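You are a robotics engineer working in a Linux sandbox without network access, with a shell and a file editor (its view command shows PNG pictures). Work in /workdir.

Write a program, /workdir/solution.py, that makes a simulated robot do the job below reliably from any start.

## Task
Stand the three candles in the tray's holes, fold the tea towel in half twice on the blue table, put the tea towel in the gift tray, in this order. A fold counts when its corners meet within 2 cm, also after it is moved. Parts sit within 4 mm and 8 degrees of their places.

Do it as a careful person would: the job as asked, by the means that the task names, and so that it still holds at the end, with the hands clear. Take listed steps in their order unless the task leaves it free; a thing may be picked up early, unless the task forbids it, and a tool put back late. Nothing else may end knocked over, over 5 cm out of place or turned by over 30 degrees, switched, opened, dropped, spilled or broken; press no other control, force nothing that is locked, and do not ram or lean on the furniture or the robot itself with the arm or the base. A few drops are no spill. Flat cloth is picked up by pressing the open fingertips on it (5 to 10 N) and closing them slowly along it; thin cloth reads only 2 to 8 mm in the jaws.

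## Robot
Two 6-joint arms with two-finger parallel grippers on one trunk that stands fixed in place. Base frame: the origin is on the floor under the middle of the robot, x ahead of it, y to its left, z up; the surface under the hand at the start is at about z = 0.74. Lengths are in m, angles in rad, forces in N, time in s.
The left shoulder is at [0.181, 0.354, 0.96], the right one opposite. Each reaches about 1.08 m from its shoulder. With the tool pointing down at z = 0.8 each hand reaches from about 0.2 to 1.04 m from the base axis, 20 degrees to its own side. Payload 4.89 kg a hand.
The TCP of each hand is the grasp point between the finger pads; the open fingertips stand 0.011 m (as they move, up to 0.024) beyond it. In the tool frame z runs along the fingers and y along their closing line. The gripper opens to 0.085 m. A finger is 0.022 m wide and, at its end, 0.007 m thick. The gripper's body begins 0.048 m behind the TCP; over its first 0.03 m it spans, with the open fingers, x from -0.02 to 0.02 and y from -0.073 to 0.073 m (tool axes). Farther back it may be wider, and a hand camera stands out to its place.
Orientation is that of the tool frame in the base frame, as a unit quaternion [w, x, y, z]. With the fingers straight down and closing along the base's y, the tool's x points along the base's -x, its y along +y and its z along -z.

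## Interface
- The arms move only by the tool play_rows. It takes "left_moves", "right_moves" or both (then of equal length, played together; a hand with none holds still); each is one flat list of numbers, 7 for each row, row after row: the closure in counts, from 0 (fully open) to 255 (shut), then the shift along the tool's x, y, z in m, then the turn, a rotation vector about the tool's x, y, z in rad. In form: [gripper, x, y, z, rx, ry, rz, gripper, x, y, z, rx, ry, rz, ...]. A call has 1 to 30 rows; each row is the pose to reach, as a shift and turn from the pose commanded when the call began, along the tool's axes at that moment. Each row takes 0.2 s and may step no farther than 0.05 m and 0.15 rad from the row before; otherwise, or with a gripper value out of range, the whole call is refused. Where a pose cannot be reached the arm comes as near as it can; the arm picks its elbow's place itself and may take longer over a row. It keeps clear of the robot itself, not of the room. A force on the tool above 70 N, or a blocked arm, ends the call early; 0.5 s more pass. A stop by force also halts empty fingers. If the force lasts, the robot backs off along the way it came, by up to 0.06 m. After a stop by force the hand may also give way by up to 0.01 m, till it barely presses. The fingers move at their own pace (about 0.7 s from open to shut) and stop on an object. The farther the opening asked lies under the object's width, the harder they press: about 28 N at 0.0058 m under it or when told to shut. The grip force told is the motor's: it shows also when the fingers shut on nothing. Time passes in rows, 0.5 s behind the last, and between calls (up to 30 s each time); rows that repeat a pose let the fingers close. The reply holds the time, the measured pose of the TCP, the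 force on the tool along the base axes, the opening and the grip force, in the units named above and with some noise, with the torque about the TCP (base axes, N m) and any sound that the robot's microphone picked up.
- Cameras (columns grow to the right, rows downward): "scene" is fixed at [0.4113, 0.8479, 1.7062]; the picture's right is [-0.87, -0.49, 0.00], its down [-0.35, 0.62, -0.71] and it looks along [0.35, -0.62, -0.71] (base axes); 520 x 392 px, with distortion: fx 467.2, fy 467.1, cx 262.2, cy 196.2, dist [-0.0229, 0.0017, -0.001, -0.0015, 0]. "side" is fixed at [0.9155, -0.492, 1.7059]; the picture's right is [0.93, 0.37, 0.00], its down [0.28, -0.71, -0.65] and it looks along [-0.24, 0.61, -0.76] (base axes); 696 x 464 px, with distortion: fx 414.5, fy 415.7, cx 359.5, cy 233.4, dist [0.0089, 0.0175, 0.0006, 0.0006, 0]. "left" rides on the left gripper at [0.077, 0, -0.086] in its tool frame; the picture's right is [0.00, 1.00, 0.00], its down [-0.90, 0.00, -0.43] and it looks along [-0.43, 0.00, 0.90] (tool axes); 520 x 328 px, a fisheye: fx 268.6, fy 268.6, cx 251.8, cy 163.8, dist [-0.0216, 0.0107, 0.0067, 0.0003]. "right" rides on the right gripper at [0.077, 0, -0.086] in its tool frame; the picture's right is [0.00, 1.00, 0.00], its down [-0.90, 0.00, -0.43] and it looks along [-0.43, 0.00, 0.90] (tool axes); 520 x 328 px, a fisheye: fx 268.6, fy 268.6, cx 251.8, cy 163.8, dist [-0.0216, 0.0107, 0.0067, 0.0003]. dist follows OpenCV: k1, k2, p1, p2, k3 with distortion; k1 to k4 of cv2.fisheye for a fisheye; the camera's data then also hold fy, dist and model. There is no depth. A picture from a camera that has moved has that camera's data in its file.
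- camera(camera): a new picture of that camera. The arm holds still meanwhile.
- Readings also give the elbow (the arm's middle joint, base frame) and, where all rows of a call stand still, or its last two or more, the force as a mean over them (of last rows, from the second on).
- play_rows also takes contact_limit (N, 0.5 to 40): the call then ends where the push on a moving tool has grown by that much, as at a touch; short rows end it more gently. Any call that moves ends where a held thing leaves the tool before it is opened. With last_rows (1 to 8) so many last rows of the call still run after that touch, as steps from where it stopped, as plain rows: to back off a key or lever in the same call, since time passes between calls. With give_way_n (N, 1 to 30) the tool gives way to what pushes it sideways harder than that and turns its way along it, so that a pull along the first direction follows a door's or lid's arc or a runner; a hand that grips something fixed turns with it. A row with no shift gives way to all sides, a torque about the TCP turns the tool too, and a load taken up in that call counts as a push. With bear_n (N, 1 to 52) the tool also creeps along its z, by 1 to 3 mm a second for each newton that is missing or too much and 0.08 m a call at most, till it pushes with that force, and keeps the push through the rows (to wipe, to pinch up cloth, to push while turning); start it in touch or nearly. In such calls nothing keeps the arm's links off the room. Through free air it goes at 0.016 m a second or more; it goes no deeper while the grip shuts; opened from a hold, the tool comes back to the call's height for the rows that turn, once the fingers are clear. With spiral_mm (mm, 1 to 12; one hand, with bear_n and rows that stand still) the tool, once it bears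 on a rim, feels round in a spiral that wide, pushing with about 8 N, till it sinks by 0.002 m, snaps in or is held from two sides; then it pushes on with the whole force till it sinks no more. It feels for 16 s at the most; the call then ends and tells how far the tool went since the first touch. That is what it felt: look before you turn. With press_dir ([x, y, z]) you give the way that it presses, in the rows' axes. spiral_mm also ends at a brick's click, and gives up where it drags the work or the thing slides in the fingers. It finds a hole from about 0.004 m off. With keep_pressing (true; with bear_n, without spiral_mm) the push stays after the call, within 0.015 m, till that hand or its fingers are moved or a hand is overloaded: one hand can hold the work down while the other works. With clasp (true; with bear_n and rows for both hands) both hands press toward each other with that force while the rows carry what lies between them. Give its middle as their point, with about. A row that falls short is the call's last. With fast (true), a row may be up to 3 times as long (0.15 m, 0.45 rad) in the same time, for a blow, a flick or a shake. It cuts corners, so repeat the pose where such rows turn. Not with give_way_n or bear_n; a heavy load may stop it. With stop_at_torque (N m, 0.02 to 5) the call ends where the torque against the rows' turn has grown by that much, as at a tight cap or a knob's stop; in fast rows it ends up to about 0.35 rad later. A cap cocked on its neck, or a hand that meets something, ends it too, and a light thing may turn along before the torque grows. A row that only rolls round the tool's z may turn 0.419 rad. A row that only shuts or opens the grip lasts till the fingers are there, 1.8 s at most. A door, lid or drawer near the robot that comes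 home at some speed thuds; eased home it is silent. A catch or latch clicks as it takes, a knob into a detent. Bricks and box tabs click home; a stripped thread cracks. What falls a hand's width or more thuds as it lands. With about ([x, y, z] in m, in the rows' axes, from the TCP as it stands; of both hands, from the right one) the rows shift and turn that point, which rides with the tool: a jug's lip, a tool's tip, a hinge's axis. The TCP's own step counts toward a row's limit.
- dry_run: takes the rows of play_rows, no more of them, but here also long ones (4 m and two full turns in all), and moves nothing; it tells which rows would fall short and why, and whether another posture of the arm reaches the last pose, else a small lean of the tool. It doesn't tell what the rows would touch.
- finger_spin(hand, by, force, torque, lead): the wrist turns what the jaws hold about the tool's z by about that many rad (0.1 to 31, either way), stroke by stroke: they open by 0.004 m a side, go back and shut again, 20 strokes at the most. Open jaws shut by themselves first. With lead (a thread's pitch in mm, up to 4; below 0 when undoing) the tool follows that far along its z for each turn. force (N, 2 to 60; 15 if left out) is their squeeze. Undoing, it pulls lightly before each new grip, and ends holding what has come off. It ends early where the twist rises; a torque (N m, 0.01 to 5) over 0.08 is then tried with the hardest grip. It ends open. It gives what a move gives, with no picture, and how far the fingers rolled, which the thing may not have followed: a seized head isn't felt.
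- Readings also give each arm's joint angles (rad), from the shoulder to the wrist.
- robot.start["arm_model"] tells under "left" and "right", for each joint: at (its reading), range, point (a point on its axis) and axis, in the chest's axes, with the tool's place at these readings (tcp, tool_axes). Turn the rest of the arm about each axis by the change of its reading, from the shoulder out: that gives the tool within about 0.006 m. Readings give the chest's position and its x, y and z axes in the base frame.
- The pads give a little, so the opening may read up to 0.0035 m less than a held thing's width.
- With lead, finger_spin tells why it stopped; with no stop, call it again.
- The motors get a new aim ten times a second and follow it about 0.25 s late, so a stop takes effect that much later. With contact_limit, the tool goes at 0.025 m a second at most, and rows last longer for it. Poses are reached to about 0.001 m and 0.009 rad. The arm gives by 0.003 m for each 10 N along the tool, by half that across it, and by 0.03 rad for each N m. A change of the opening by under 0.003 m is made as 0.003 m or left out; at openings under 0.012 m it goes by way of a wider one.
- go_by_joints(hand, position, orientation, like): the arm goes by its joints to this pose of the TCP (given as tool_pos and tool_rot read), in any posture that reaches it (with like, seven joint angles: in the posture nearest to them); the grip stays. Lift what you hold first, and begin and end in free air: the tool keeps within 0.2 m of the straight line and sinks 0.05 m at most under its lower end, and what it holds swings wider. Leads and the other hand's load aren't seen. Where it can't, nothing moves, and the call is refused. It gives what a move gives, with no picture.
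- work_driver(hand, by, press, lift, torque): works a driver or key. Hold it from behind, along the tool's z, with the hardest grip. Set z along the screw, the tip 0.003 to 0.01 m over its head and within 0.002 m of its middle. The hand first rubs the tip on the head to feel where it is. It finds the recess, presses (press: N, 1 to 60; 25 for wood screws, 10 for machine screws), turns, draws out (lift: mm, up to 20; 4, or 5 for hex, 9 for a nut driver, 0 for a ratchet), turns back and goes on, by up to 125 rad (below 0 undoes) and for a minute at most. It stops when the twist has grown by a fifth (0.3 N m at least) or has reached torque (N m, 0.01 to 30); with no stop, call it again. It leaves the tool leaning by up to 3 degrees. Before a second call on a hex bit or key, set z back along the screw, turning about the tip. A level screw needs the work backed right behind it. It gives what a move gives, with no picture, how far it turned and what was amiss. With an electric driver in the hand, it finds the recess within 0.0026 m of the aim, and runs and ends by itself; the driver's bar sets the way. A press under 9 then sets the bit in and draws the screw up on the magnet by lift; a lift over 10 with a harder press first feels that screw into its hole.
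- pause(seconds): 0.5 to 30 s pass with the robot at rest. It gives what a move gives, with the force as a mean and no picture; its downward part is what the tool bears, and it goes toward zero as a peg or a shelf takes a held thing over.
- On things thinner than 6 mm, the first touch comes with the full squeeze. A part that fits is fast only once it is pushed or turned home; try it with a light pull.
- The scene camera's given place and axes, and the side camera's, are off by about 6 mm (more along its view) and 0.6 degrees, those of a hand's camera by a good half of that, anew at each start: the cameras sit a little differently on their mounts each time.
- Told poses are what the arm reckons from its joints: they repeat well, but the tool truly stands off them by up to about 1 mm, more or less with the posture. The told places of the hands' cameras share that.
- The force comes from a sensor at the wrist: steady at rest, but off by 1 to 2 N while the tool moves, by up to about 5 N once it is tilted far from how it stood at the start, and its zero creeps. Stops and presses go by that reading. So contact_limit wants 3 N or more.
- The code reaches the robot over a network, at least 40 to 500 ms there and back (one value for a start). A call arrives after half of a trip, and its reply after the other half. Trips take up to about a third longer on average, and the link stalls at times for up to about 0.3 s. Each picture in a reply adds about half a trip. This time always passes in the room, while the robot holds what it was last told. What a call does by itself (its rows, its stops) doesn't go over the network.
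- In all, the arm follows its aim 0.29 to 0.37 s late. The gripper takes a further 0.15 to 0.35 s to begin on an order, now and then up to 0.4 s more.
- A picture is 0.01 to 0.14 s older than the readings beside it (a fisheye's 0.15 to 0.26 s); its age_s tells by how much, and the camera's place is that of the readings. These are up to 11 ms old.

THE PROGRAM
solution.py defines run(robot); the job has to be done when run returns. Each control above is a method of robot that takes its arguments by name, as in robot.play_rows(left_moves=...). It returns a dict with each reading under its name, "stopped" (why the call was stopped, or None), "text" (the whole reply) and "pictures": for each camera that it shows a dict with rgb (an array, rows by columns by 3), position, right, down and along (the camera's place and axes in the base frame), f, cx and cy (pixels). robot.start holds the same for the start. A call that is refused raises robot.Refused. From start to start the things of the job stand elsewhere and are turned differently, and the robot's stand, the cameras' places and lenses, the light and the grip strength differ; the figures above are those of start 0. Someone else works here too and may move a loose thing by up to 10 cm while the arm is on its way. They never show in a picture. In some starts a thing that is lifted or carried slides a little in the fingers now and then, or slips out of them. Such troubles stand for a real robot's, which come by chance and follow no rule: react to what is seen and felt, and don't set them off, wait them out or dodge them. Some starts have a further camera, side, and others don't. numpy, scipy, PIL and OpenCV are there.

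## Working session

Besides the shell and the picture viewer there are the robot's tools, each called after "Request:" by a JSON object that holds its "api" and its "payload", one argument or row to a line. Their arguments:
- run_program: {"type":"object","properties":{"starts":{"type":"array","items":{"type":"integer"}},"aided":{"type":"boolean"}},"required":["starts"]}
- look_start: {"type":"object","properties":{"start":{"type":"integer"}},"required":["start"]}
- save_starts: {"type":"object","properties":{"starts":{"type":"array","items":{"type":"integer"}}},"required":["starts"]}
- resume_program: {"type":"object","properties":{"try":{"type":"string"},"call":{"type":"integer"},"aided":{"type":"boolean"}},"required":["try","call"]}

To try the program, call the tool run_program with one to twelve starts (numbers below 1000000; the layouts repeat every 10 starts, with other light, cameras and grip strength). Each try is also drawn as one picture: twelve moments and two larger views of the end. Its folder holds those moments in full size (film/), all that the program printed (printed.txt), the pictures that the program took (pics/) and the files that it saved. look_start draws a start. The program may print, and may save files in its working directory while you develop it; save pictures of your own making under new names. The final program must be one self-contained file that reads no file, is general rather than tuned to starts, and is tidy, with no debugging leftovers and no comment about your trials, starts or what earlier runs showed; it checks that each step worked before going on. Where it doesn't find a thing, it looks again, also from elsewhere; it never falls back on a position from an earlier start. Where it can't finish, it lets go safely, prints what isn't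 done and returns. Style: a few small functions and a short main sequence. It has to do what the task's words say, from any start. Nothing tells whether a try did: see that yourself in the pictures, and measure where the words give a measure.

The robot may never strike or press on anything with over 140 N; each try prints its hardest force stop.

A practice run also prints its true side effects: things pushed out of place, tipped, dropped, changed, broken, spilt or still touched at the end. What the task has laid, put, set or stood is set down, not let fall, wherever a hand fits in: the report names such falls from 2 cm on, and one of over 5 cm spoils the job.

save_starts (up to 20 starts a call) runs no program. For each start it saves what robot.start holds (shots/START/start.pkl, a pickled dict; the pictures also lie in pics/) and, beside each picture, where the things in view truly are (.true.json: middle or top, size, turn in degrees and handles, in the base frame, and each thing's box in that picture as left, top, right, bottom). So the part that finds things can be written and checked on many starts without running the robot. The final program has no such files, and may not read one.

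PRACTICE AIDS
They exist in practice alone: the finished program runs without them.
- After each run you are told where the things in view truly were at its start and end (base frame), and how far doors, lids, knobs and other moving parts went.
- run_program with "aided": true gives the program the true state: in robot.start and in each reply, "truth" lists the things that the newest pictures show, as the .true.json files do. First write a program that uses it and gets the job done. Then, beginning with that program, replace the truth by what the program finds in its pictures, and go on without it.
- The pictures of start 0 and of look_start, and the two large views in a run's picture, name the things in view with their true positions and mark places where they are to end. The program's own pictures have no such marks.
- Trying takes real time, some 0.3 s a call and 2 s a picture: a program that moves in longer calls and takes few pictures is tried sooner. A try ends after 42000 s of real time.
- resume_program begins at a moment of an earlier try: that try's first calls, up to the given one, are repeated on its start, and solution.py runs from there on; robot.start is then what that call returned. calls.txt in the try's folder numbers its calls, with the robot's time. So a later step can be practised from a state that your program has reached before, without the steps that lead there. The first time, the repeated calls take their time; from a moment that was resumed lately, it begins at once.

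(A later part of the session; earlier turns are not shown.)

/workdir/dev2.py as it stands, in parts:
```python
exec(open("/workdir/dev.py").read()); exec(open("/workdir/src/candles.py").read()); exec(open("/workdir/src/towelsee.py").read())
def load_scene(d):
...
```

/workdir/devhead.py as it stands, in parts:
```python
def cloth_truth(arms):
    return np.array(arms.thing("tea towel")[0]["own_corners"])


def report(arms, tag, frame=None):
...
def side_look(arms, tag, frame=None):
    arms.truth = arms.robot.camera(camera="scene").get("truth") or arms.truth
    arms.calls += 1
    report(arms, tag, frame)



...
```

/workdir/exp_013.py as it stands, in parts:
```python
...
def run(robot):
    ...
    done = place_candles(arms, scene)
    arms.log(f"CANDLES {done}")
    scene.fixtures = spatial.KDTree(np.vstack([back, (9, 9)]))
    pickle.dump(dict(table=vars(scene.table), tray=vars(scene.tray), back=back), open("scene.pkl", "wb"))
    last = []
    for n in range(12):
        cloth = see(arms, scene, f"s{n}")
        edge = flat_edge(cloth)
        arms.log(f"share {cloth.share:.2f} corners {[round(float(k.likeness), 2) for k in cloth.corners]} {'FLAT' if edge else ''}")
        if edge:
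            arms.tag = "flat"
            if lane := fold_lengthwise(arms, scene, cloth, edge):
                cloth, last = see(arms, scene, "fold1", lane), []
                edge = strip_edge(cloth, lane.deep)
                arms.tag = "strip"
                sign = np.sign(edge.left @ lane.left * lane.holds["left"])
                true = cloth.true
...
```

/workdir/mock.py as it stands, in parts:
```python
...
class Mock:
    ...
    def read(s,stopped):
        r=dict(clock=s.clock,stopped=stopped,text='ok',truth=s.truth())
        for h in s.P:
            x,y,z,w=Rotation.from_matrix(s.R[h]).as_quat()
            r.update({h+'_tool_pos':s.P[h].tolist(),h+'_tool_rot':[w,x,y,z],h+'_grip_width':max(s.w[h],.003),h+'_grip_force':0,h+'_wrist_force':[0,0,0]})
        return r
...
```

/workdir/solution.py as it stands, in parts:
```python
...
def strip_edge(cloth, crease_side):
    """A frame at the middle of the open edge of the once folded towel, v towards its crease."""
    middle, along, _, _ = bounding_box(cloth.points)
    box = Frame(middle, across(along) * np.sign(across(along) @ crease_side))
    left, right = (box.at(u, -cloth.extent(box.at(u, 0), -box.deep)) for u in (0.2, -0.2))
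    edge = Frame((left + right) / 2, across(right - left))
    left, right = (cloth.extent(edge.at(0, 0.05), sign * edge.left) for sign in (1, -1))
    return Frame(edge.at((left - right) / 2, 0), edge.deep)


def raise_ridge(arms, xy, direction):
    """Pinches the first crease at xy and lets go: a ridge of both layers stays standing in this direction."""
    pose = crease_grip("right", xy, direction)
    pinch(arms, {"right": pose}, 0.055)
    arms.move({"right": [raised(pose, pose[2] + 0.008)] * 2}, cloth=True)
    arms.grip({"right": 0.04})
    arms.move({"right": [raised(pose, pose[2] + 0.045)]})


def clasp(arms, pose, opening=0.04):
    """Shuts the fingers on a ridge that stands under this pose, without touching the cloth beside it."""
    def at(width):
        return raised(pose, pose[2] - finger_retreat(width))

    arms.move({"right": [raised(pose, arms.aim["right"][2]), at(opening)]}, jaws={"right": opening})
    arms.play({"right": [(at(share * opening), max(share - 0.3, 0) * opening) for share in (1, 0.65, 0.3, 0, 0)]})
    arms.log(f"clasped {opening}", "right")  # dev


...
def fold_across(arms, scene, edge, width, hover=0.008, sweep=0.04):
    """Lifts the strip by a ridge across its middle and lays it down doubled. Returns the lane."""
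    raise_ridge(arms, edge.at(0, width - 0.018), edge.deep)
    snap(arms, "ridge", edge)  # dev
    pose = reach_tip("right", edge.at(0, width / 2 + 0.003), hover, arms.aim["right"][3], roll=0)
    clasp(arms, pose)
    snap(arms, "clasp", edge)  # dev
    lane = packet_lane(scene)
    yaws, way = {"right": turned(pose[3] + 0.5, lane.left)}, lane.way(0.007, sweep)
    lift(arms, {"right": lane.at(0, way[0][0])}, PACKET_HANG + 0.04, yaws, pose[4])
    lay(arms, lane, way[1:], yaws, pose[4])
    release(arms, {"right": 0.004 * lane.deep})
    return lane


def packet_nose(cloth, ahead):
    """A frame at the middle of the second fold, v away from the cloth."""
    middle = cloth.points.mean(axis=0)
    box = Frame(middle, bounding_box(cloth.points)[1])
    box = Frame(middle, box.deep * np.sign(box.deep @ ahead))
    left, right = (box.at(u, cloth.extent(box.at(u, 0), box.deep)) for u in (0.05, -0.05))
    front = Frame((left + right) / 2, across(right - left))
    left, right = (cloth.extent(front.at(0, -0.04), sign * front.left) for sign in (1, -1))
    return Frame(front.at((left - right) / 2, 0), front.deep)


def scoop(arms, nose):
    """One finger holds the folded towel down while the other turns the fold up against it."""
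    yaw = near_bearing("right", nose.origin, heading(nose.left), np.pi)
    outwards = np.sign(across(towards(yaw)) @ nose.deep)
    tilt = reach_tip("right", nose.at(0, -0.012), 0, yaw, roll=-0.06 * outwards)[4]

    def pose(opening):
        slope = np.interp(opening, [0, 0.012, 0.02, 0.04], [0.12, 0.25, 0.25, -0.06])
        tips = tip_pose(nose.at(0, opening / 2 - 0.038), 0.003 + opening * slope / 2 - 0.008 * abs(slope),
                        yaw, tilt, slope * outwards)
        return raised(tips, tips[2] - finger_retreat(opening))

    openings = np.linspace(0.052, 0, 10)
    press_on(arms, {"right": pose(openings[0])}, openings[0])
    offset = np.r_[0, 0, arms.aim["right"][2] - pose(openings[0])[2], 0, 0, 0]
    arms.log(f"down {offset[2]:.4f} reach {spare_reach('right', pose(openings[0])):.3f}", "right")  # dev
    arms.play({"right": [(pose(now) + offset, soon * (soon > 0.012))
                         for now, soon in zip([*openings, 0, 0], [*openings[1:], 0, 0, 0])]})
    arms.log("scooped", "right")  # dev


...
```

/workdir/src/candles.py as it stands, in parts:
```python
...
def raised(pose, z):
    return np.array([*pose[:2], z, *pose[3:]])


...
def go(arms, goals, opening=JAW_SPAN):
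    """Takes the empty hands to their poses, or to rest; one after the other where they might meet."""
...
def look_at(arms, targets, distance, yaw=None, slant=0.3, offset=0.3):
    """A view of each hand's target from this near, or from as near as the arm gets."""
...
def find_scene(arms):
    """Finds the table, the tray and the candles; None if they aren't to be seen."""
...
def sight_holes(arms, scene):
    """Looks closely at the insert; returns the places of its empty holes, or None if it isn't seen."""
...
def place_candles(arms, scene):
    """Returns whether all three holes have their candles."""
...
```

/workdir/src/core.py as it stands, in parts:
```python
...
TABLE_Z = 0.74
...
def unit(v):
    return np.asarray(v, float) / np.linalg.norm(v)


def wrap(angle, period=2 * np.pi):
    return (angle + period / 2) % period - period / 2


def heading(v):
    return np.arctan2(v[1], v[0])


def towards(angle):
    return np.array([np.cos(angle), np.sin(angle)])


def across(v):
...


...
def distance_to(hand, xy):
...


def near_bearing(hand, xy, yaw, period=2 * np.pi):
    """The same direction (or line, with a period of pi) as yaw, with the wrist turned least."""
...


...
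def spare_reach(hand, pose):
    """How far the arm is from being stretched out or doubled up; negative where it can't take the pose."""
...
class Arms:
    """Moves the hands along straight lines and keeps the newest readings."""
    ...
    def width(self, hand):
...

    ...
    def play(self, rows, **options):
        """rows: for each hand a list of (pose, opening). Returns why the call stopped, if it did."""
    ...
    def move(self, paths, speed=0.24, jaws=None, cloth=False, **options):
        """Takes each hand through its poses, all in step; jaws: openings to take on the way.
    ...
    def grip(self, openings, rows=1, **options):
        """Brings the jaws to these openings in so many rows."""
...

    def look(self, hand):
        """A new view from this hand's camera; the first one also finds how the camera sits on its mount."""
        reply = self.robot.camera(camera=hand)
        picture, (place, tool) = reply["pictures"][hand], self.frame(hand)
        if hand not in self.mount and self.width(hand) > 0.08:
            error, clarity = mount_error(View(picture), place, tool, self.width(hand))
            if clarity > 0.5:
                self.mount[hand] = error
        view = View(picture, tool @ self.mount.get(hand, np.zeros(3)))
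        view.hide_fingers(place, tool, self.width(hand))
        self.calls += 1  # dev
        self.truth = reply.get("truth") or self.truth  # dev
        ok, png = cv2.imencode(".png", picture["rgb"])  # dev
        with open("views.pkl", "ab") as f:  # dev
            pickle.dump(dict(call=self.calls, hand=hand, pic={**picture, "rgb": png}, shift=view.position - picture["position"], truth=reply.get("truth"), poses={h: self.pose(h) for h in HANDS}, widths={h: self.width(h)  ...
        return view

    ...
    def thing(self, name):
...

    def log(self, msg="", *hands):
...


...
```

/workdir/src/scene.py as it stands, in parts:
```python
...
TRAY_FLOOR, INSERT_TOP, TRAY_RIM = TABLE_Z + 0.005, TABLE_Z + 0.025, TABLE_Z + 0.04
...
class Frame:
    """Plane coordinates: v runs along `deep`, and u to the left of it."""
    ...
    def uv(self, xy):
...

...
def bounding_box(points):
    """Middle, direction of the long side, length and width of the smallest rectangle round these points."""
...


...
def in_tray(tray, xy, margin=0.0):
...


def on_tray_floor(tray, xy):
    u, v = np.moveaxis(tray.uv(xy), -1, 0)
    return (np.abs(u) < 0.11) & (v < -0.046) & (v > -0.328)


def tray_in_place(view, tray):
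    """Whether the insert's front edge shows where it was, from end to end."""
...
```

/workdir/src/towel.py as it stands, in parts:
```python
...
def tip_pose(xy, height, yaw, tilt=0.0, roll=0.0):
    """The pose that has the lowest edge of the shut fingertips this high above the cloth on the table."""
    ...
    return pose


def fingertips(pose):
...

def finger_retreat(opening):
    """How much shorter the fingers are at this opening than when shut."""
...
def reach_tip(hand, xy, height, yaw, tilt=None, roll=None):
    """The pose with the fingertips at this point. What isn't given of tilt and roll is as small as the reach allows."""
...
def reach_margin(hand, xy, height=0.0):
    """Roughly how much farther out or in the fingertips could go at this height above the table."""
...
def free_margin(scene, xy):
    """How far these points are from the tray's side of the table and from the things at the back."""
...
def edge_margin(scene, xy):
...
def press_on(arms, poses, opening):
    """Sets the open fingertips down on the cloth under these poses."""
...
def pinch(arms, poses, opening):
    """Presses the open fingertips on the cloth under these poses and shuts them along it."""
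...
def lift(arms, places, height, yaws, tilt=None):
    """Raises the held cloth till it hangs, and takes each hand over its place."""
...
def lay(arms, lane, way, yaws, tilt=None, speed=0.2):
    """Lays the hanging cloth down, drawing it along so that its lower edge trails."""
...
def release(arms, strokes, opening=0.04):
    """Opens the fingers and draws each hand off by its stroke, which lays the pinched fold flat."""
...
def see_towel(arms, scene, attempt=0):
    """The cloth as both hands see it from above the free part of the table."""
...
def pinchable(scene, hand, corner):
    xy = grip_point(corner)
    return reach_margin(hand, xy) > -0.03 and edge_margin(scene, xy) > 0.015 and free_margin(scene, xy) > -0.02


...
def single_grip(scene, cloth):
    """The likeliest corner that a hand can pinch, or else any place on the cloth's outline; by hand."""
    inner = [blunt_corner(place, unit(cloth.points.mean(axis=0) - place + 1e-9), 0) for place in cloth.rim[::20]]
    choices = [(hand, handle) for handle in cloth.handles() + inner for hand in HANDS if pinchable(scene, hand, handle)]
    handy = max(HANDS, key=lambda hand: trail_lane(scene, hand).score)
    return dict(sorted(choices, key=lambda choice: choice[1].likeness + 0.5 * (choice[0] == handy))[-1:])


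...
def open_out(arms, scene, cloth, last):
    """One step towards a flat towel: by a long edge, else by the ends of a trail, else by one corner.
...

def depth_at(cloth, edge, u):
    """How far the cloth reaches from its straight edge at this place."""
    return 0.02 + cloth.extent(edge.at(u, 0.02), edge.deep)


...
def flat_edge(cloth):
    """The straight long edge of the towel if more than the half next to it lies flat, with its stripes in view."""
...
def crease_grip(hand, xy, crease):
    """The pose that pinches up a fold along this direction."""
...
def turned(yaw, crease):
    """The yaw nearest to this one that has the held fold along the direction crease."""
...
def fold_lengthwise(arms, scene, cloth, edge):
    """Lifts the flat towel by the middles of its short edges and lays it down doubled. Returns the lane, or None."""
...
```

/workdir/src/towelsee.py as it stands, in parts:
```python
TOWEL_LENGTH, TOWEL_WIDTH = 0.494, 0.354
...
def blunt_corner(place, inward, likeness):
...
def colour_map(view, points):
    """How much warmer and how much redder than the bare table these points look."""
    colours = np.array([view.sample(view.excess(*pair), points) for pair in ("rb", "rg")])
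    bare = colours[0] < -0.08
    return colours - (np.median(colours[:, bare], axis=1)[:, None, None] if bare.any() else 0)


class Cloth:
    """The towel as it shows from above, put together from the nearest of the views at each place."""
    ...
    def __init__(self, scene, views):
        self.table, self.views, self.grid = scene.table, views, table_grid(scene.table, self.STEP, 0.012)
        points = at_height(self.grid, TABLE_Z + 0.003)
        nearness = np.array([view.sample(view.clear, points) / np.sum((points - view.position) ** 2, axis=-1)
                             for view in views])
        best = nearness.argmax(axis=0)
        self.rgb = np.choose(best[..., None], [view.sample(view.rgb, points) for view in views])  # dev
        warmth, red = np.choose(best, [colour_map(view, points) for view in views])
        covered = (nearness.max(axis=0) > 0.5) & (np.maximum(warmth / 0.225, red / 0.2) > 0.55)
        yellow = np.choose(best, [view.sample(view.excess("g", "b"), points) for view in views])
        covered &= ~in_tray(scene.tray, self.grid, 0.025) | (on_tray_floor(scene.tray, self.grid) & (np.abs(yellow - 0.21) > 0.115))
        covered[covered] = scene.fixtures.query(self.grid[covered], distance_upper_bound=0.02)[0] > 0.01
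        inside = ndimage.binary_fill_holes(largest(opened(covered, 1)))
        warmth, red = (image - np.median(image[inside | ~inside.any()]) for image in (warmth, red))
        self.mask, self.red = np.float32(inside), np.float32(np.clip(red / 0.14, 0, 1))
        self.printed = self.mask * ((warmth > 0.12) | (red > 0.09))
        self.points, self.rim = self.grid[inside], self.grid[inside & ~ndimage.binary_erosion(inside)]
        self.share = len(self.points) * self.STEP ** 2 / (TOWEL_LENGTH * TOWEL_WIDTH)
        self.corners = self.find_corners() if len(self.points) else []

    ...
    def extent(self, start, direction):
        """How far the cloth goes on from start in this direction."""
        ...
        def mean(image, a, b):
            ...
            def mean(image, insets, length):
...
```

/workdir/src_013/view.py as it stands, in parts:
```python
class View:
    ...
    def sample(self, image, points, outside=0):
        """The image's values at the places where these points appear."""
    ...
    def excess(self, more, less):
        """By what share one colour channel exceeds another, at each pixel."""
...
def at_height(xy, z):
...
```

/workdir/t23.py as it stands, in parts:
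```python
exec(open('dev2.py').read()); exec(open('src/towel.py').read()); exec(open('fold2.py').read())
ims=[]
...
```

```bash
cd /workdir && python3 - <<'EOF'
import re
def sub(path, old, new, count=1):
    s=open(path).read()
    assert s.count(old)>=1, (path, old)
    open(path,'w').write(s.replace(old,new,count))

sub('src/scene.py','''def on_tray_floor(tray, xy):
    u, v = np.moveaxis(tray.uv(xy), -1, 0)
    return (np.abs(u) < 0.11) & (v < -0.046) & (v > -0.328)''','''def on_tray_floor(tray, xy, margin=0.0):
    u, v = np.moveaxis(tray.uv(xy), -1, 0)
    return (np.abs(u) < 0.11 - margin) & (v < -0.046 - margin) & (v > margin - 0.328)''')

sub('src/towelsee.py','''    """How much warmer and how much redder than the bare table these points look."""
    colours = np.array([view.sample(view.excess(*pair), points) for pair in ("rb", "rg")])''','''    """How much warmer, redder and yellower than the bare table these points look."""
    colours = np.array([view.sample(view.excess(*pair), points) for pair in ("rb", "rg", "gb")])''')
sub('src/towelsee.py','''        points = at_height(self.grid, TABLE_Z + 0.003)
''','''        floor = on_tray_floor(scene.tray, self.grid)
        points = np.dstack([self.grid, np.where(floor, TRAY_FLOOR, TABLE_Z) + 0.003])
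''')
sub('src/towelsee.py','''        warmth, red = np.choose(best, [colour_map''','''        warmth, red, yellow = np.choose(best, [colour_map''')
sub('src/towelsee.py','''        yellow = np.choose(best, [view.sample(view.excess("g", "b"), points) for view in views])
        covered &= ~in_tray(scene.tray, self.grid, 0.025) | (on_tray_floor(scene.tray, self.grid) & (np.abs(yellow - 0.21) > 0.115))
''','''        wooden = np.abs(yellow - 0.28) < 0.12
        covered &= ~in_tray(scene.tray, self.grid, 0.025) | (floor & ~wooden)
''')
sub('src/towel.py','''    return reach_margin(hand, xy) > -0.03 and edge_margin(scene, xy) > 0.015 and free_margin(scene, xy) > -0.02''','''    return (reach_margin(hand, xy) > -0.03 and edge_margin(scene, xy) > 0.015 and scene.fixtures.query(xy)[0] > 0.01
            and (on_tray_floor(scene.tray, xy, 0.06) or not in_tray(scene.tray, xy, 0.04)))''')
sub('src/towel.py','''    """The likeliest corner that a hand can pinch, or else any place on the cloth's outline; by hand."""
    inner = [blunt_corner(place, unit(cloth.points.mean(axis=0) - place + 1e-9), 0) for place in cloth.rim[::20]]
''','''    """The likeliest corner that a hand can pinch, or else a place on the cloth's outline or inside it; by hand."""
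    inner = [blunt_corner(place, unit(cloth.points.mean(axis=0) - place + 1e-9), likeness)
             for places, likeness in ((cloth.rim[::20], 0), (cloth.points[::200], -0.1)) for place in places]
''')
s=open('src/towel.py').read()
i=s.index('def depth_at')
open('src/towel.py','w').write(s[:i].rstrip()+'\n')
open('src/fold1.py','w').write('\n\n'+s[i:])
EOF
cat > src/fold2.py <<'EOF'


def strip_edge(cloth, crease_side):
    """A frame at the middle of the open edge of the once folded towel, v towards its crease."""
    middle, along, _, _ = bounding_box(cloth.points)
    box = Frame(middle, across(along) * np.sign(across(along) @ crease_side))
    left, right = (box.at(u, -cloth.extent(box.at(u, 0), -box.deep)) for u in (0.2, -0.2))
    edge = Frame((left + right) / 2, across(right - left))
    left, right = (cloth.extent(edge.at(0, 0.05), sign * edge.left) for sign in (1, -1))
    return Frame(edge.at((left - right) / 2, 0), edge.deep)


def see_strip(arms, scene, lane):
    """The open edge of the towel that was folded once in this lane, and its depth; None if the layers don't match."""
    targets = {hand: at_height(lane.at(0.17 * np.sign(u), -0.09), TABLE_Z) for hand, u in lane.holds.items()}
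    arms.tag = "strip"  # dev
    cloth = Cloth(scene, look_at(arms, targets, 0.36, slant=0.15, offset=0.2))
    if cloth.share < 0.4:
        return None
    edge = strip_edge(cloth, lane.deep)
    depths = np.array([depth_at(cloth, edge, u) for u in (-0.21, -0.15, -0.07, 0.07, 0.15, 0.21)])
    length = 2 * cloth.extent(edge.at(0, 0.05), edge.left)
    report(arms, "strip", edge)  # dev
    arms.log(f"STRIP depths {np.round(1000 * depths).astype(int).tolist()} length {length:.3f} corners {[round(float(k.likeness), 2) for k in cloth.corners]}")  # dev
    if np.abs(depths - 0.174).max() > 0.0115 or abs(length - TOWEL_LENGTH) > 0.0075:
        return None
    return edge, depths[2:4].mean()


NOSE = 0.02  # how much of the second fold is between the fingers
PACKET_HANG = TOWEL_LENGTH / 2 - NOSE


def raise_ridge(arms, xy, direction):
    """Pinches the first crease at xy and lets go: a ridge of both layers stays standing in this direction."""
    pose = crease_grip("right", xy, direction)
    pinch(arms, {"right": pose}, 0.055)
    arms.move({"right": [raised(pose, pose[2] + 0.008)] * 2}, cloth=True)
    arms.grip({"right": 0.04})
    arms.move({"right": [raised(pose, pose[2] + 0.045)]})


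def holds_cloth(arms):
    """Whether the right hand has several layers between its fingers."""
    return arms.width("right") > 0.0015


def clasp(arms, pose, opening=0.04):
    """Shuts the fingers on a ridge that stands under this pose, without touching the cloth beside it."""
    def at(width):
        return raised(pose, pose[2] - finger_retreat(width))

    arms.move({"right": [raised(pose, arms.aim["right"][2]), at(opening)]}, jaws={"right": opening})
    arms.play({"right": [(at(share * opening), max(share - 0.3, 0) * opening) for share in (1, 0.65, 0.3, 0, 0)]})
    arms.log(f"clasped {opening}", "right")  # dev


def scoop(arms, nose):
    """One finger holds the folded towel down while the other turns the fold up against it."""
    yaw = near_bearing("right", nose.origin, heading(nose.left), np.pi)
    outwards = np.sign(across(towards(yaw)) @ nose.deep)
    tilt = reach_tip("right", nose.at(0, -0.012), 0, yaw, roll=-0.06 * outwards)[4]

    def pose(opening):
        slope = np.interp(opening, [0, 0.012, 0.02, 0.04], [0.12, 0.25, 0.25, -0.06])
        tips = tip_pose(nose.at(0, opening / 2 - 0.038), 0.003 + opening * slope / 2 - 0.008 * abs(slope),
                        yaw, tilt, slope * outwards)
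        return raised(tips, tips[2] - finger_retreat(opening))

    openings = np.linspace(0.052, 0, 10)
    press_on(arms, {"right": pose(openings[0])}, openings[0])
    offset = np.r_[0, 0, arms.aim["right"][2] - pose(openings[0])[2], 0, 0, 0]
    arms.log(f"down {offset[2]:.4f} reach {spare_reach('right', pose(openings[0])):.3f}", "right")  # dev
    arms.play({"right": [(pose(now) + offset, soon * (soon > 0.012))
                         for now, soon in zip([*openings, 0, 0], [*openings[1:], 0, 0, 0])]})
    arms.log("scooped", "right")  # dev


class Berth(Frame):
    """Where the twice folded towel is laid: its fold is held over the origin at last, the rest trails towards -v.
    floor and rim: the heights above the table of what it lies on and of what it is drawn over."""

    def __init__(self, origin, deep, floor=0.0, rim=0.0):
        super().__init__(origin, deep)
        self.floor, self.rim, self.holds = floor, rim, {"right": 0}


def table_berth(scene):
    """Just inside the table's near edge, where the right hand works best."""
    ends = scene.table.at(np.arange(-0.5, 0.5, 0.005), PACKET_HANG + 0.027)
    outline = np.array([ends + u * scene.table.left + v * scene.table.deep for u in (-0.095, 0.095) for v in (-0.3, -0.1, 0.03)])
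    cost = np.abs(distance_to("right", ends) - 0.65) - 20 * np.minimum(free_margin(scene, outline).min(axis=0), 0)
    return Berth(ends[cost.argmin()], scene.table.deep)


def tray_berth(scene):
    return Berth(scene.tray.at(0, -0.083), scene.tray.deep, TRAY_FLOOR - TABLE_Z, TRAY_RIM - TABLE_Z)


def berth_front(scene, berth):
    """How far back the packet hangs clear of the table's near edge."""
    return min(-0.3, (-0.06 - scene.table.uv(berth.origin)[1]) / (berth.deep @ scene.table.deep))


def hang_packet(arms, scene, berth, yaw):
    """Lifts the towel by its second fold and brings it in front of the berth."""
    lift(arms, {"right": berth.at(0, berth_front(scene, berth))}, PACKET_HANG + 0.04 + berth.rim, {"right": yaw}, arms.aim["right"][4])


def lay_packet(arms, scene, berth, sweep=0.03, speed=0.15):
    """Draws the hanging towel over the near edge into the berth, which smooths it, and lets go."""
    sweep = max(sweep, berth.rim + sweep - 0.012)
    way = [(berth_front(scene, berth), sweep), (-0.2, sweep), (-0.04, berth.floor + 0.035), (0, berth.floor + 0.012)]
    lay(arms, berth, way, {"right": arms.aim["right"][3]}, arms.aim["right"][4], speed)
    arms.laid = arms.aim["right"]  # dev
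    release(arms, {"right": 0.004 * berth.deep}, 0.03)


def fold_across(arms, scene, edge, depth, hover=0.008, **variant):
    """Lifts the strip by a ridge across its middle and lays it down doubled."""
    raise_ridge(arms, edge.at(0, depth - 0.018), edge.deep)
    snap(arms, "ridge", edge)  # dev
    clasp(arms, reach_tip("right", edge.at(0, depth / 2 + 0.003), hover, arms.aim["right"][3], roll=0))
    snap(arms, "clasp", edge)  # dev
    if holds_cloth(arms):
        berth = table_berth(scene)
        hang_packet(arms, scene, berth, turned(arms.aim["right"][3] + 0.5, berth.left))
        lay_packet(arms, scene, berth, **variant)


def packet_nose(cloth, ahead):
    """A frame at the middle of the second fold, v away from the cloth."""
    middle, along, _, _ = bounding_box(cloth.points)
    box = Frame(middle, along * np.sign(along @ ahead))
    left, right = (box.at(u, cloth.extent(box.at(u, 0), box.deep)) for u in (0.05, -0.05))
    front = Frame((left + right) / 2, across(right - left))
    left, right = (cloth.extent(front.at(0, -0.04), sign * front.left) for sign in (1, -1))
    return Frame(front.at((left - right) / 2, 0), front.deep)


def see_packet(arms, scene, berth):
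    """The nose of the twice folded towel in this berth and how far its corners may be apart; or None."""
    arms.tag = "tray" if berth.rim else "packet"  # dev
    cloth = Cloth(scene, look_at(arms, {"right": at_height(berth.at(0, -0.115), TABLE_Z)}, 0.36, berth.yaw, 0.0, 0.2))
    if not 0.2 < cloth.share < 0.34:
        report(arms, f"no packet {cloth.share:.2f}")  # dev
        return None
    nose = packet_nose(cloth, berth.deep)
    lengths = [0.03 + cloth.extent(nose.at(u, -0.03), -nose.deep) for u in (-0.06, 0, 0.06)]
    widths = [sum(cloth.extent(nose.at(0, v), sign * nose.left) for sign in (1, -1)) for v in (-0.03, -0.12, -0.21)]
    arms.log(f"PACKET lengths {np.round(1000 * np.array(lengths)).astype(int).tolist()} widths {np.round(1000 * np.array(widths)).astype(int).tolist()}")  # dev
    report(arms, arms.tag, nose)  # dev
    return nose, 2 * np.hypot(max(max(lengths) - 0.252, 0), max(widths[-1] - 0.177, 0))
EOF
cat >> devhead.py <<'EOF'


def snap(arms, tag, frame=None, hand="right"):
    arms.tag = tag
    arms.look(hand)
    if not arms.thing("tea towel"):
        side_look(arms, tag, frame)
    else:
        report(arms, tag, frame)
EOF
cat > exp.py <<'EOF'


def fold_once(arms, scene, cap=620):
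    last, attempt = [], 0
    for n in range(24):
        if arms.readings["clock"] > cap:
            return None
        with contextlib.suppress(Stuck):
            arms.tag = f"s{n}"
            cloth = see_towel(arms, scene, attempt)
            if not arms.thing("tea towel"):
                side_look(arms, "x")
            cloth.true = report(arms, f"s{n}")
            edge = flat_edge(cloth)
            arms.log(f"share {cloth.share:.2f} corners {[round(float(k.likeness), 2) for k in cloth.corners]} {'FLAT' if edge else ''}")
            arms.tag = "flat"
            if edge and (lane := fold_lengthwise(arms, scene, cloth, edge)):
                if strip := see_strip(arms, scene, lane):
                    return strip
                last = []
            elif cloth.share < 0.05 or not (last := open_out(arms, scene, cloth, last)):
                attempt += 1
    return None


def run(robot):
    arms = Arms(robot)
    rng = np.random.default_rng(int(abs(robot.start["pictures"]["scene"]["position"][0]) * 1e4))

    def variant():
        v = dict(sweep=float(rng.choice([0.025, 0.04])), speed=float(rng.choice([0.08, 0.2])))
        arms.log(f"!VARIANT {v}")
        return v

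    scene = find_scene(arms)
    arms.log(f"CANDLES {place_candles(arms, scene)}")
    strip = fold_once(arms, scene)
    if not strip:
        return
    hover = float(rng.choice([0.005, 0.008]))
    arms.log(f"!HOVER {hover}")
    fold_across(arms, scene, *strip, hover, **variant())
    berth = table_berth(scene)
    for n in range(9):
        if n == 4 or (n < 4 and arms.readings["clock"] > 680):
            break
        if not (packet := see_packet(arms, scene, berth)):
            return
        scoop(arms, packet[0])
        snap(arms, "scooped", packet[0])
        if holds_cloth(arms):
            hang_packet(arms, scene, berth, arms.aim["right"][3] + wrap(berth.yaw - packet[0].yaw))
            lay_packet(arms, scene, berth, **variant())
    arms.tag = "holes"
    sight_holes(arms, scene)
    for n in range(2):
        if not (packet := see_packet(arms, scene, berth)):
            return
        scoop(arms, packet[0])
        snap(arms, "scooped", packet[0])
        if holds_cloth(arms):
            break
    berth = tray_berth(scene)
    hang_packet(arms, scene, berth, arms.aim["right"][3] + wrap(berth.yaw - packet[0].yaw))
    arms.tag = "hung"
    view = arms.look("right")
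    arms.log(f"in place {tray_in_place(view, scene.tray)} {view.dev}")
    lay_packet(arms, scene, berth, **variant())
    see_packet(arms, scene, berth)
    for n in range(3):
        if arms.readings["clock"] > 760:
            break
        go(arms, {"right": raised(arms.laid, arms.laid[2] + 0.06)}, 0.04)
        clasp(arms, raised(arms.laid, arms.laid[2] - 0.002), 0.04)
        if holds_cloth(arms):
            hang_packet(arms, scene, berth, arms.laid[3])
            lay_packet(arms, scene, berth, **variant())
        see_packet(arms, scene, berth)
    if arms.readings["clock"] < 780:
        fold_once(arms, scene, arms.readings["clock"] + 45)
EOF
cat > build.sh <<'EOF'
#!/bin/bash
cd /workdir; cat src/core.py src/view.py src/scene.py src/candles.py src/towelsee.py src/towel.py src/fold1.py src/fold2.py "$@" > solution.py; python3 -c "import runpy; runpy.run_path('solution.py')"
EOF
./build.sh devhead.py exp.py; cat exp_m.py; ls runs | tail -30
```

```text
def run(robot):
    arms = Arms(robot)
    scene = find_scene(arms)
    cloth = see(arms, scene, "fold1")
    edge = strip_edge(cloth, scene.table.deep)
    lane = fold_across(arms, scene, edge, 0.174)
    nose = see_packet(arms, scene, lane)
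    lay_in_tray(arms, scene, nose)
010_start60
010_start62
011_start61
011_start63
011_start64
011_start65
011_start66
011_start67
011_start68
011_start69
011_start70
011_start71
011_start72
011_start73
012_start1
013_start74
013_start75
013_start76
013_start77
013_start78
013_start79
013_start80
013_start81
013_start82
013_start83
013_start90
013_start91
014_start79
015_start76
016_start76
```

```bash
cd /workdir && cat > exp_m.py <<'EOF'


def run(robot):
    arms = Arms(robot)
    scene = find_scene(arms)
    berth = table_berth(scene)
    nose = Frame(berth.at(0, 0.02), towards(berth.yaw + 0.03))
    print("berth", np.round(scene.table.uv(berth.origin), 2), "dist", round(float(distance_to("right", berth.origin)), 2), "front", round(berth_front(scene, berth), 2), round(berth_front(scene, tray_berth(scene)), 2), "tray", np.round(scene.table.uv(scene.tray.origin), 2), round(float(np.degrees(wrap(scene.tray.yaw - scene.table.yaw)))))
    for b in (berth, tray_berth(scene)):
        look_at(arms, {"right": at_height(berth.at(0, -0.115), TABLE_Z)}, 0.36, berth.yaw, 0.0, 0.2)
        print(" view", np.round(arms.aim["right"], 2))
        scoop(arms, nose)
        print(" scoop", np.round(arms.aim["right"], 2), np.round(nose.uv(fingertips(arms.aim["right"])), 3))
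        hang_packet(arms, scene, b, arms.aim["right"][3] + wrap(b.yaw - nose.yaw))
        print(" hang", np.round(arms.aim["right"], 2), np.round(b.uv(fingertips(arms.aim["right"])), 3))
        lay_packet(arms, scene, b)
        print(" laid", np.round(arms.laid, 2), np.round(b.uv(fingertips(arms.laid)), 3))
    look_at(arms, {"right": at_height(b.at(0, -0.115), TABLE_Z)}, 0.36, b.yaw, 0.0, 0.2)
    print(" view", np.round(arms.aim["right"], 2))
EOF
./build.sh devhead.py exp_m.py; for s in 80 81 82 83 74 75 76 77 78 79; do echo == $s; timeout 100 python3 mock.py 013_start$s s0,s1 0 2>&1 | awk '/REACH/{n++; if(n>3) next} {print}' ; done
```

```text
== 80
berth [-0.08  0.25] dist 0.94 front -0.31 -0.35 tray [-0.34  0.37] 0
 view [ 0.77  0.04  1.01 -0.    0.    0.  ]
 scoop [ 0.86  0.03  0.76  1.6   0.5  -0.12] [-0.    -0.038]
 hang [0.57 0.03 1.03 1.57 0.5  0.  ] [ 0.    -0.314]
 laid [0.88 0.03 0.78 1.57 0.5  0.  ] [0. 0.]
 view [ 0.77  0.04  1.01 -0.    0.    0.  ]
 scoop [ 0.86  0.03  0.76  1.6   0.5  -0.12] [-0.    -0.038]
 hang [ 0.57 -0.23  1.07  1.57  0.5   0.  ] [-0.    -0.351]
 laid [ 0.92 -0.23  0.78  1.57  0.5   0.  ] [0. 0.]
 view [ 0.84 -0.21  1.   -0.   -0.1   0.  ]
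clock 47 gap 0.51 bad 0
== 81
berth [0.1  0.25] dist 0.65 front -0.31 -0.36 tray [-0.34  0.38] 0
 view [ 0.67 -0.43  1.   -0.79 -0.2   0.  ]
 scoop [ 0.69 -0.45  0.77  0.82  0.   -0.12] [-0.    -0.038]
 hang [ 0.49 -0.24  1.03  0.79  0.    0.  ] [-0.    -0.314]
 laid [ 0.71 -0.47  0.78  0.79  0.    0.  ] [0. 0.]
 view [ 0.67 -0.43  1.   -0.79 -0.2   0.  ]
 scoop [ 0.69 -0.45  0.77  0.82  0.   -0.12] [-0.    -0.038]
 hang [ 0.18 -0.56  1.07  0.79  0.    0.35] [-0.    -0.358]
 laid [ 0.43 -0.81  0.78  0.79  0.    0.  ] [0. 0.]
 view [ 0.39 -0.77  1.   -0.79 -0.2   0.  ]
clock 47 gap 0.29 bad 0
== 82
berth [-0.07  0.25] dist 0.84 front -0.31 -0.36 tray [-0.33  0.38] 0
 view [ 0.78 -0.1   1.   -0.01 -0.2   0.  ]
 scoop [ 0.81 -0.11  0.77  1.59  0.   -0.12] [-0.    -0.038]
 hang [ 0.52 -0.1   1.03  1.56  0.    0.  ] [-0.    -0.314]
 laid [ 0.83 -0.11  0.78  1.56  0.    0.  ] [0. 0.]
 view [ 0.78 -0.1   1.   -0.01 -0.2   0.  ]
 scoop [ 0.81 -0.11  0.77  1.59  0.   -0.12] [-0.    -0.038]
 hang [ 0.52 -0.36  1.07  1.56  0.    0.  ] [ 0.    -0.357]
 laid [ 0.87 -0.36  0.78  1.56  0.    0.  ] [0. 0.]
 view [ 0.82 -0.36  1.   -0.01 -0.2   0.  ]
clock 46 gap 0.56 bad 0
== 83
berth [-0.07  0.25] dist 0.88 front -0.31 -0.35 tray [-0.34  0.37] -1
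 view [ 0.75 -0.    1.    0.01 -0.1   0.  ]
 scoop [ 0.82 -0.01  0.77  1.61  0.   -0.12] [ 0.    -0.038]
 hang [ 0.52 -0.01  1.03  1.58  0.    0.  ] [ 0.    -0.314]
 laid [ 0.84 -0.    0.78  1.58  0.    0.  ] [0. 0.]
 view [ 0.75 -0.    1.    0.01 -0.1   0.  ]
 scoop [ 0.82 -0.01  0.77  1.61  0.   -0.12] [ 0.    -0.038]
 hang [ 0.53 -0.26  1.07  1.57  0.    0.  ] [ 0.    -0.348]
 laid [ 0.87 -0.26  0.78  1.57  0.    0.  ] [0. 0.]
 view [ 0.82 -0.26  1.   -0.   -0.2   0.  ]
clock 46 gap 0.5 bad 0
== 74
berth [-0.08  0.25] dist 0.93 front -0.31 -0.35 tray [-0.34  0.37] 0
 view [ 0.84 -0.11  1.01 -0.   -0.05  0.  ]
 scoop [ 0.91 -0.12  0.76  1.6   0.55 -0.12] [-0.    -0.038]
 hang [ 0.62 -0.12  1.03  1.57  0.55  0.  ] [ 0.    -0.314]
 laid [ 0.93 -0.12  0.78  1.57  0.55  0.  ] [0. 0.]
 view [ 0.84 -0.11  1.01 -0.   -0.05  0.  ]
 scoop [ 0.91 -0.12  0.76  1.6   0.55 -0.12] [-0.    -0.038]
 hang [ 0.62 -0.38  1.07  1.57  0.55  0.  ] [-0.    -0.349]
 laid [ 0.97 -0.38  0.78  1.57  0.55  0.  ] [0. 0.]
 view [ 0.87 -0.37  1.01 -0.   -0.05  0.  ]
clock 46 gap 0.63 bad 0
== 75
berth [-0.08  0.25] dist 0.83 front -0.31 -0.36 tray [-0.34  0.38] 0
 view [ 0.77 -0.11  1.   -0.   -0.2   0.  ]
 scoop [ 0.81 -0.11  0.77  1.6   0.   -0.12] [-0.    -0.038]
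 hang [ 0.51 -0.11  1.03  1.57  0.    0.  ] [ 0.    -0.314]
 laid [ 0.83 -0.11  0.78  1.57  0.    0.  ] [0. 0.]
 view [ 0.77 -0.11  1.   -0.   -0.2   0.  ]
 scoop [ 0.81 -0.11  0.77  1.6   0.   -0.12] [-0.    -0.038]
 hang [ 0.51 -0.36  1.07  1.57  0.    0.  ] [ 0.    -0.359]
 laid [ 0.87 -0.36  0.78  1.57  0.    0.  ] [0. 0.]
 view [ 0.82 -0.36  1.   -0.   -0.2   0.  ]
clock 46 gap 0.56 bad 0
== 76
berth [-0.08  0.25] dist 0.8 front -0.31 -0.35 tray [-0.34  0.38] 0
 view [ 0.78 -0.21  1.   -0.   -0.2   0.  ]
 scoop [ 0.81 -0.21  0.77  1.6   0.   -0.12] [ 0.    -0.038]
 hang [ 0.52 -0.21  1.03  1.57  0.    0.  ] [-0.    -0.314]
 laid [ 0.83 -0.21  0.78  1.57  0.    0.  ] [0. 0.]
 view [ 0.78 -0.21  1.   -0.   -0.2   0.  ]
 scoop [ 0.81 -0.21  0.77  1.6   0.   -0.12] [ 0.    -0.038]
 hang [ 0.52 -0.46  1.07  1.57  0.    0.  ] [ 0.    -0.352]
 laid [ 0.87 -0.46  0.78  1.57  0.    0.  ] [0. 0.]
 view [ 0.82 -0.46  1.    0.   -0.2   0.  ]
clock 46 gap 0.63 bad 0
== 77
berth [-0.08  0.25] dist 0.87 front -0.31 -0.35 tray [-0.34  0.37] 0
 view [ 0.82 -0.16  1.   -0.   -0.15  0.  ]
 scoop [ 0.86 -0.16  0.77  1.6   0.   -0.12] [-0.    -0.038]
 hang [ 0.57 -0.16  1.03  1.57  0.    0.  ] [ 0.    -0.314]
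 laid [ 0.89 -0.16  0.78  1.57  0.    0.  ] [0. 0.]
 view [ 0.82 -0.16  1.   -0.   -0.15  0.  ]
 scoop [ 0.86 -0.16  0.77  1.6   0.   -0.12] [-0.    -0.038]
 hang [ 0.57 -0.41  1.07  1.57  0.    0.  ] [ 0.    -0.351]
 laid [ 0.92 -0.42  0.78  1.57  0.    0.  ] [0. 0.]
 view [ 0.85 -0.42  1.   -0.   -0.15  0.  ]
clock 46 gap 0.63 bad 0
== 78
berth [-0.09  0.25] dist 0.92 front -0.31 -0.35 tray [-0.35  0.38] 0
 view [ 0.79 -0.01  1.01 -0.   -0.05  0.  ]
 scoop [ 0.86 -0.02  0.77  1.6   0.3  -0.12] [-0.    -0.038]
 hang [ 0.57 -0.01  1.03  1.57  0.3   0.  ] [ 0.    -0.314]
 laid [ 0.88 -0.01  0.78  1.57  0.3   0.  ] [ 0. -0.]
 view [ 0.79 -0.01  1.01 -0.   -0.05  0.  ]
 scoop [ 0.86 -0.02  0.77  1.6   0.3  -0.12] [-0.    -0.038]
 hang [ 0.57 -0.27  1.07  1.57  0.3   0.  ] [-0.    -0.353]
 laid [ 0.92 -0.27  0.78  1.57  0.3   0.  ] [0. 0.]
 view [ 0.85 -0.26  1.   -0.   -0.15  0.  ]
clock 46 gap 0.53 bad 0
== 79
berth [-0.08  0.25] dist 0.88 front -0.31 -0.35 tray [-0.34  0.38] 0
 view [ 0.76 -0.01  1.   -0.   -0.15  0.  ]
 scoop [ 0.81 -0.01  0.77  1.6   0.   -0.12] [-0.    -0.038]
 hang [ 0.52 -0.01  1.03  1.57  0.    0.  ] [-0.    -0.314]
 laid [ 0.83 -0.01  0.78  1.57  0.    0.  ] [0. 0.]
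 view [ 0.76 -0.01  1.   -0.   -0.15  0.  ]
 scoop [ 0.81 -0.01  0.77  1.6   0.   -0.12] [-0.    -0.038]
 hang [ 0.52 -0.26  1.07  1.57  0.    0.  ] [-0.    -0.353]
 laid [ 0.87 -0.26  0.78  1.57  0.    0.  ] [0. 0.]
 view [ 0.82 -0.26  1.   -0.   -0.2   0.  ]
clock 46 gap 0.49 bad 0
```

```bash
cd /workdir && ./build.sh devhead.py exp.py && grep -E "share|fold1|fold2" runs/013_start79/log.txt | cut -c1-150; timeout 550 python3 mock.py 013_start79 s1,s3,fold1,fold2 0 2>&1 | tail -20; cut -c1-200 /tmp/mock/log.txt | head -70
```

```text
#62 [481s clk 122.1] share 0.26 corners [0.92] 
#73 [804s clk 158.1] share 0.53 corners [0.83] 
#86 [1212s clk 195.4] share 0.65 corners [0.95, 0.83] 
#99 [1568s clk 232.8] share 0.80 corners [0.92, 0.75, 0.72] FLAT
#108 [1747s clk 255.2] fold1 [0.11 0.2 ] 0 room 0.033 reach 0.020 apart 0.22 edge True
#118 [1926s clk 272.9] == fold1: [[245, -159, 0], [-244, -157, 0], [-245, -158, 1], [239, -162, 6]] open 0.5 top 0.752 pairs [2, 9, 483, 484, 489, 490
#134 [2133s clk 300.0] fold2 [-0.05  0.26] 0 room 0.034 reach 0.062 apart 1.00 edge True
#147 [2441s clk 321.7] == fold2: [[-65, -194, 3], [-81, -184, 8], [-80, -185, 0], [-64, -193, 10]] open 0.26 top 0.758 pairs [7, 8, 18, 19, 20, 20]
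clock 324 gap 0.33 bad 0
#0 [0s clk 0.0] CANDLES True
#3 [0s clk 2.6] == s0: [[821, 299, 741], [754, 79, 757], [661, 275, 741], [718, 607, 741]] open 0.5 top 0.75 pairs [162, 218, 231, 325, 337, 529]
#3 [0s clk 2.6] share 0.53 corners [0.76] 
#3 [1s clk 2.6] chosen l0:0.76/7
#7 [1s clk 11.2] pinched 0.06 l:[ 0.796  0.337  0.758 -2.648  0.     0.   ] w=0.0030 F=[0 0 0]
#7 [1s clk 11.2] trail left [0.49 0.14] 90 room 0.032 reach 0.170 apart 1.00 edge False
#8 [2s clk 17.6] lifted l:[ 0.708 -0.094  1.362 -0.     0.51  -0.404] w=0.0030 F=[0 0 0]
#9 [2s clk 23.4] laid l:[ 0.72   0.565  0.768 -0.     0.     0.   ] w=0.0030 F=[0 0 0]
#14 [2s clk 31.0] == s1: [[942, 378, 758], [989, -71, 743], [721, -112, 741], [702, 378, 746]] open 0.5 top 0.75 pairs [240, 271, 452, 490, 533, 538]
#14 [2s clk 31.0] share 0.80 corners [0.88, 0.79] FLAT
#17 [2s clk 33.0] ends [array([237., 177.]), array([-231.,  176.])] true [[237, 241], [-213, 273], [-245, 4], [245, 1]] off [array([221., 177.]), array([-215.,  176.])]
#22 [2s clk 40.8] pinched 0.055 l:[ 0.878  0.36   0.759 -1.539  0.     0.   ] w=0.0030 F=[0 0 0] r:[ 0.892 -0.076  0.759  1.603  0.     0.   ] w=0.0030 F=[0 0 0]
#22 [3s clk 40.8] fold1 [0.09 0.2 ] 0 room 0.016 reach 0.032 apart 0.22 edge True
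#23 [3s clk 43.6] lifted l:[ 0.638  0.38   0.998 -1.571  0.     0.   ] w=0.0030 F=[0 0 0] r:[ 0.638 -0.05   0.997  1.571  0.     0.   ] w=0.0030 F=[0 0 0]
#24 [3s clk 44.6] taut 0.504 True l:[ 0.638  0.417  0.998 -1.571  0.     0.   ] w=0.0030 F=[0 0 0] r:[ 0.638 -0.087  0.997  1.571  0.     0.   ] w=0.0030 F=[0 0 0]
#25 [3s clk 48.4] laid l:[ 0.78   0.415  0.768 -1.571  0.     0.   ] w=0.0030 F=[0 0 0] r:[ 0.78  -0.084  0.768  1.571  0.     0.   ] w=0.0030 F=[0 0 0]
#30 [3s clk 54.2] == strip: [[244, 8, 0], [-245, 8, 0], [-246, 7, 1], [238, 5, 6]] open 0.5 top 0.75 pairs [2, 9, 483, 484, 489, 490]
#30 [3s clk 54.2] STRIP depths [180, 177, 177, 171, 174, 176] length 0.496 corners [0.98, 0.91, 0.91, 0.75]
#30 [3s clk 54.2] !HOVER 0.008
#30 [3s clk 54.2] !VARIANT {'sweep': 0.025, 'speed': 0.2}
#34 [3s clk 60.6] pinched 0.055 r:[0.768 0.186 0.759 0.005 0.1   0.   ] w=0.0030 F=[0 0 0]
#38 [3s clk 63.8] == ridge: [[244, 8, 0], [-245, 8, 0], [-246, 7, 1], [238, 5, 6]] open 0.5 top 0.75 pairs [2, 9, 483, 484, 489, 490]
#40 [3s clk 67.0] clasped 0.04 r:[0.704 0.186 0.774 0.005 0.    0.   ] w=0.0030 F=[0 0 0]
#41 [3s clk 67.0] == clasp: [[244, 8, 0], [-245, 8, 0], [-246, 7, 1], [238, 5, 6]] open 0.5 top 0.75 pairs [2, 9, 483, 484, 489, 490]
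#42 [3s clk 71.0] lifted r:[ 0.52  -0.007  1.032  1.571  0.     0.   ] w=0.0030 F=[0 0 0]
#43 [3s clk 75.2] laid r:[ 0.834 -0.007  0.778  1.571  0.     0.   ] w=0.0030 F=[0 0 0]
#47 [3s clk 81.0] PACKET lengths [254, 256, 256] widths [178, 186, 194]
#47 [3s clk 81.0] == packet: [[-79, -249, 3], [-95, -239, 8], [-94, -240, 0], [-78, -248, 10]] open 0.5 top 0.75 pairs [7, 8, 18, 19, 20, 20]
#49 [3s clk 85.6] down -0.0049 reach 0.011 r:[0.884 0.031 0.76  1.571 0.35  0.06 ] w=0.0520 F=[0 0 0]
#50 [3s clk 88.8] scooped r:[ 0.854  0.031  0.766  1.571  0.35  -0.12 ] w=0.0030 F=[0 0 0]
#51 [3s clk 88.8] == scooped: [[-79, -249, 3], [-95, -239, 8], [-94, -240, 0], [-78, -248, 10]] open 0.5 top 0.75 pairs [7, 8, 18, 19, 20, 20]
#52 [3s clk 92.4] lifted r:[ 0.52  -0.016  1.035  1.571  0.35   0.   ] w=0.0030 F=[0 0 0]
#52 [3s clk 92.4] !VARIANT {'sweep': 0.04, 'speed': 0.2}
#53 [3s clk 96.4] laid r:[ 0.834 -0.016  0.78   1.571  0.35   0.   ] w=0.0030 F=[0 0 0]
#57 [4s clk 102.4] PACKET lengths [254, 256, 256] widths [178, 186, 194]
#57 [4s clk 102.4] == packet: [[-79, -249, 3], [-95, -239, 8], [-94, -240, 0], [-78, -248, 10]] open 0.5 top 0.75 pairs [7, 8, 18, 19, 20, 20]
#59 [4s clk 107.0] down -0.0049 reach 0.011 r:[0.884 0.031 0.76  1.571 0.35  0.06 ] w=0.0520 F=[0 0 0]
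#60 [4s clk 110.2] scooped r:[ 0.854  0.031  0.766  1.571  0.35  -0.12 ] w=0.0030 F=[0 0 0]
#61 [4s clk 110.2] == scooped: [[-79, -249, 3], [-95, -239, 8], [-94, -240, 0], [-78, -248, 10]] open 0.5 top 0.75 pairs [7, 8, 18, 19, 20, 20]
#62 [4s clk 113.8] lifted r:[ 0.52  -0.016  1.035  1.571  0.35   0.   ] w=0.0030 F=[0 0 0]
#62 [4s clk 113.8] !VARIANT {'sweep': 0.025, 'speed': 0.2}
#63 [4s clk 118.0] laid r:[ 0.834 -0.016  0.78   1.571  0.35   0.   ] w=0.0030 F=[0 0 0]
#67 [4s clk 124.0] PACKET lengths [254, 256, 256] widths [178, 186, 194]
#67 [4s clk 124.0] == packet: [[-79, -249, 3], [-95, -239, 8], [-94, -240, 0], [-78, -248, 10]] open 0.5 top 0.75 pairs [7, 8, 18, 19, 20, 20]
#69 [4s clk 128.6] down -0.0049 reach 0.011 r:[0.884 0.031 0.76  1.571 0.35  0.06 ] w=0.0520 F=[0 0 0]
#70 [4s clk 131.8] scooped r:[ 0.854  0.031  0.766  1.571  0.35  -0.12 ] w=0.0030 F=[0 0 0]
#71 [4s clk 131.8] == scooped: [[-79, -249, 3], [-95, -239, 8], [-94, -240, 0], [-78, -248, 10]] open 0.5 top 0.75 pairs [7, 8, 18, 19, 20, 20]
#72 [4s clk 135.4] lifted r:[ 0.52  -0.016  1.035  1.571  0.35   0.   ] w=0.0030 F=[0 0 0]
#72 [4s clk 135.4] !VARIANT {'sweep': 0.04, 'speed': 0.08}
#74 [4s clk 144.4] laid r:[ 0.834 -0.016  0.78   1.571  0.35   0.   ] w=0.0030 F=[0 0 0]
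#78 [4s clk 150.4] PACKET lengths [254, 256, 256] widths [178, 186, 194]
#78 [4s clk 150.4] == packet: [[-79, -249, 3], [-95, -239, 8], [-94, -240, 0], [-78, -248, 10]] open 0.5 top 0.75 pairs [7, 8, 18, 19, 20, 20]
#80 [4s clk 155.0] down -0.0049 reach 0.011 r:[0.884 0.031 0.76  1.571 0.35  0.06 ] w=0.0520 F=[0 0 0]
#81 [4s clk 158.2] scooped r:[ 0.854  0.031  0.766  1.571  0.35  -0.12 ] w=0.0030 F=[0 0 0]
#82 [4s clk 158.2] == scooped: [[-79, -249, 3], [-95, -239, 8], [-94, -240, 0], [-78, -248, 10]] open 0.5 top 0.75 pairs [7, 8, 18, 19, 20, 20]
#83 [4s clk 161.8] lifted r:[ 0.52  -0.016  1.035  1.571  0.35   0.   ] w=0.0030 F=[0 0 0]
#83 [4s clk 161.8] !VARIANT {'sweep': 0.025, 'speed': 0.2}
#84 [4s clk 166.0] laid r:[ 0.834 -0.016  0.78   1.571  0.35   0.   ] w=0.0030 F=[0 0 0]
#88 [4s clk 172.0] PACKET lengths [254, 256, 256] widths [178, 186, 194]
#88 [4s clk 172.0] == packet: [[-79, -249, 3], [-95, -239, 8], [-94, -240, 0], [-78, -248, 10]] open 0.5 top 0.75 pairs [7, 8, 18, 19, 20, 20]
#90 [4s clk 176.6] down -0.0049 reach 0.011 r:[0.884 0.031 0.76  1.571 0.35  0.06 ] w=0.0520 F=[0 0 0]
#91 [4s clk 179.8] scooped r:[ 0.854  0.031  0.766  1.571  0.35  -0.12 ] w=0.0030 F=[0 0 0]
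#92 [4s clk 179.8] == scooped: [[-79, -249, 3], [-95, -239, 8], [-94, -240, 0], [-78, -248, 10]] open 0.5 top 0.75 pairs [7, 8, 18, 19, 20, 20]
#93 [4s clk 183.6] lifted r:[ 0.52  -0.271  1.075  1.571  0.35   0.   ] w=0.0030 F=[0 0 0]
#94 [4s clk 183.6] in place False (np.float32(0.0), np.float32(0.259375))
#94 [4s clk 183.6] !VARIANT {'sweep': 0.025, 'speed': 0.08}
#96 [4s clk 193.2] laid r:[ 0.873 -0.271  0.785  1.571  0.35   0.   ] w=0.0030 F=[0 0 0]
#100 [5s clk 199.2] PACKET lengths [254, 255, 254] widths [182, 186, 194]
#100 [5s clk 199.2] == tray: [[-75, -249, 3], [-91, -240, 8], [-90, -241, 0], [-74, -248, 10]] open 0.5 top 0.75 pairs [7, 8, 18, 19, 20, 20]
#103 [5s clk 205.8] clasped 0.04 r:[ 0.873 -0.271  0.783  1.571  0.35   0.   ] w=0.0030 F=[0 0 0]
```

```bash
cd /workdir && cp -r src src_017 && cp exp.py exp_017.py && ./build.sh devhead.py exp.py
```

```text
(no output)
```

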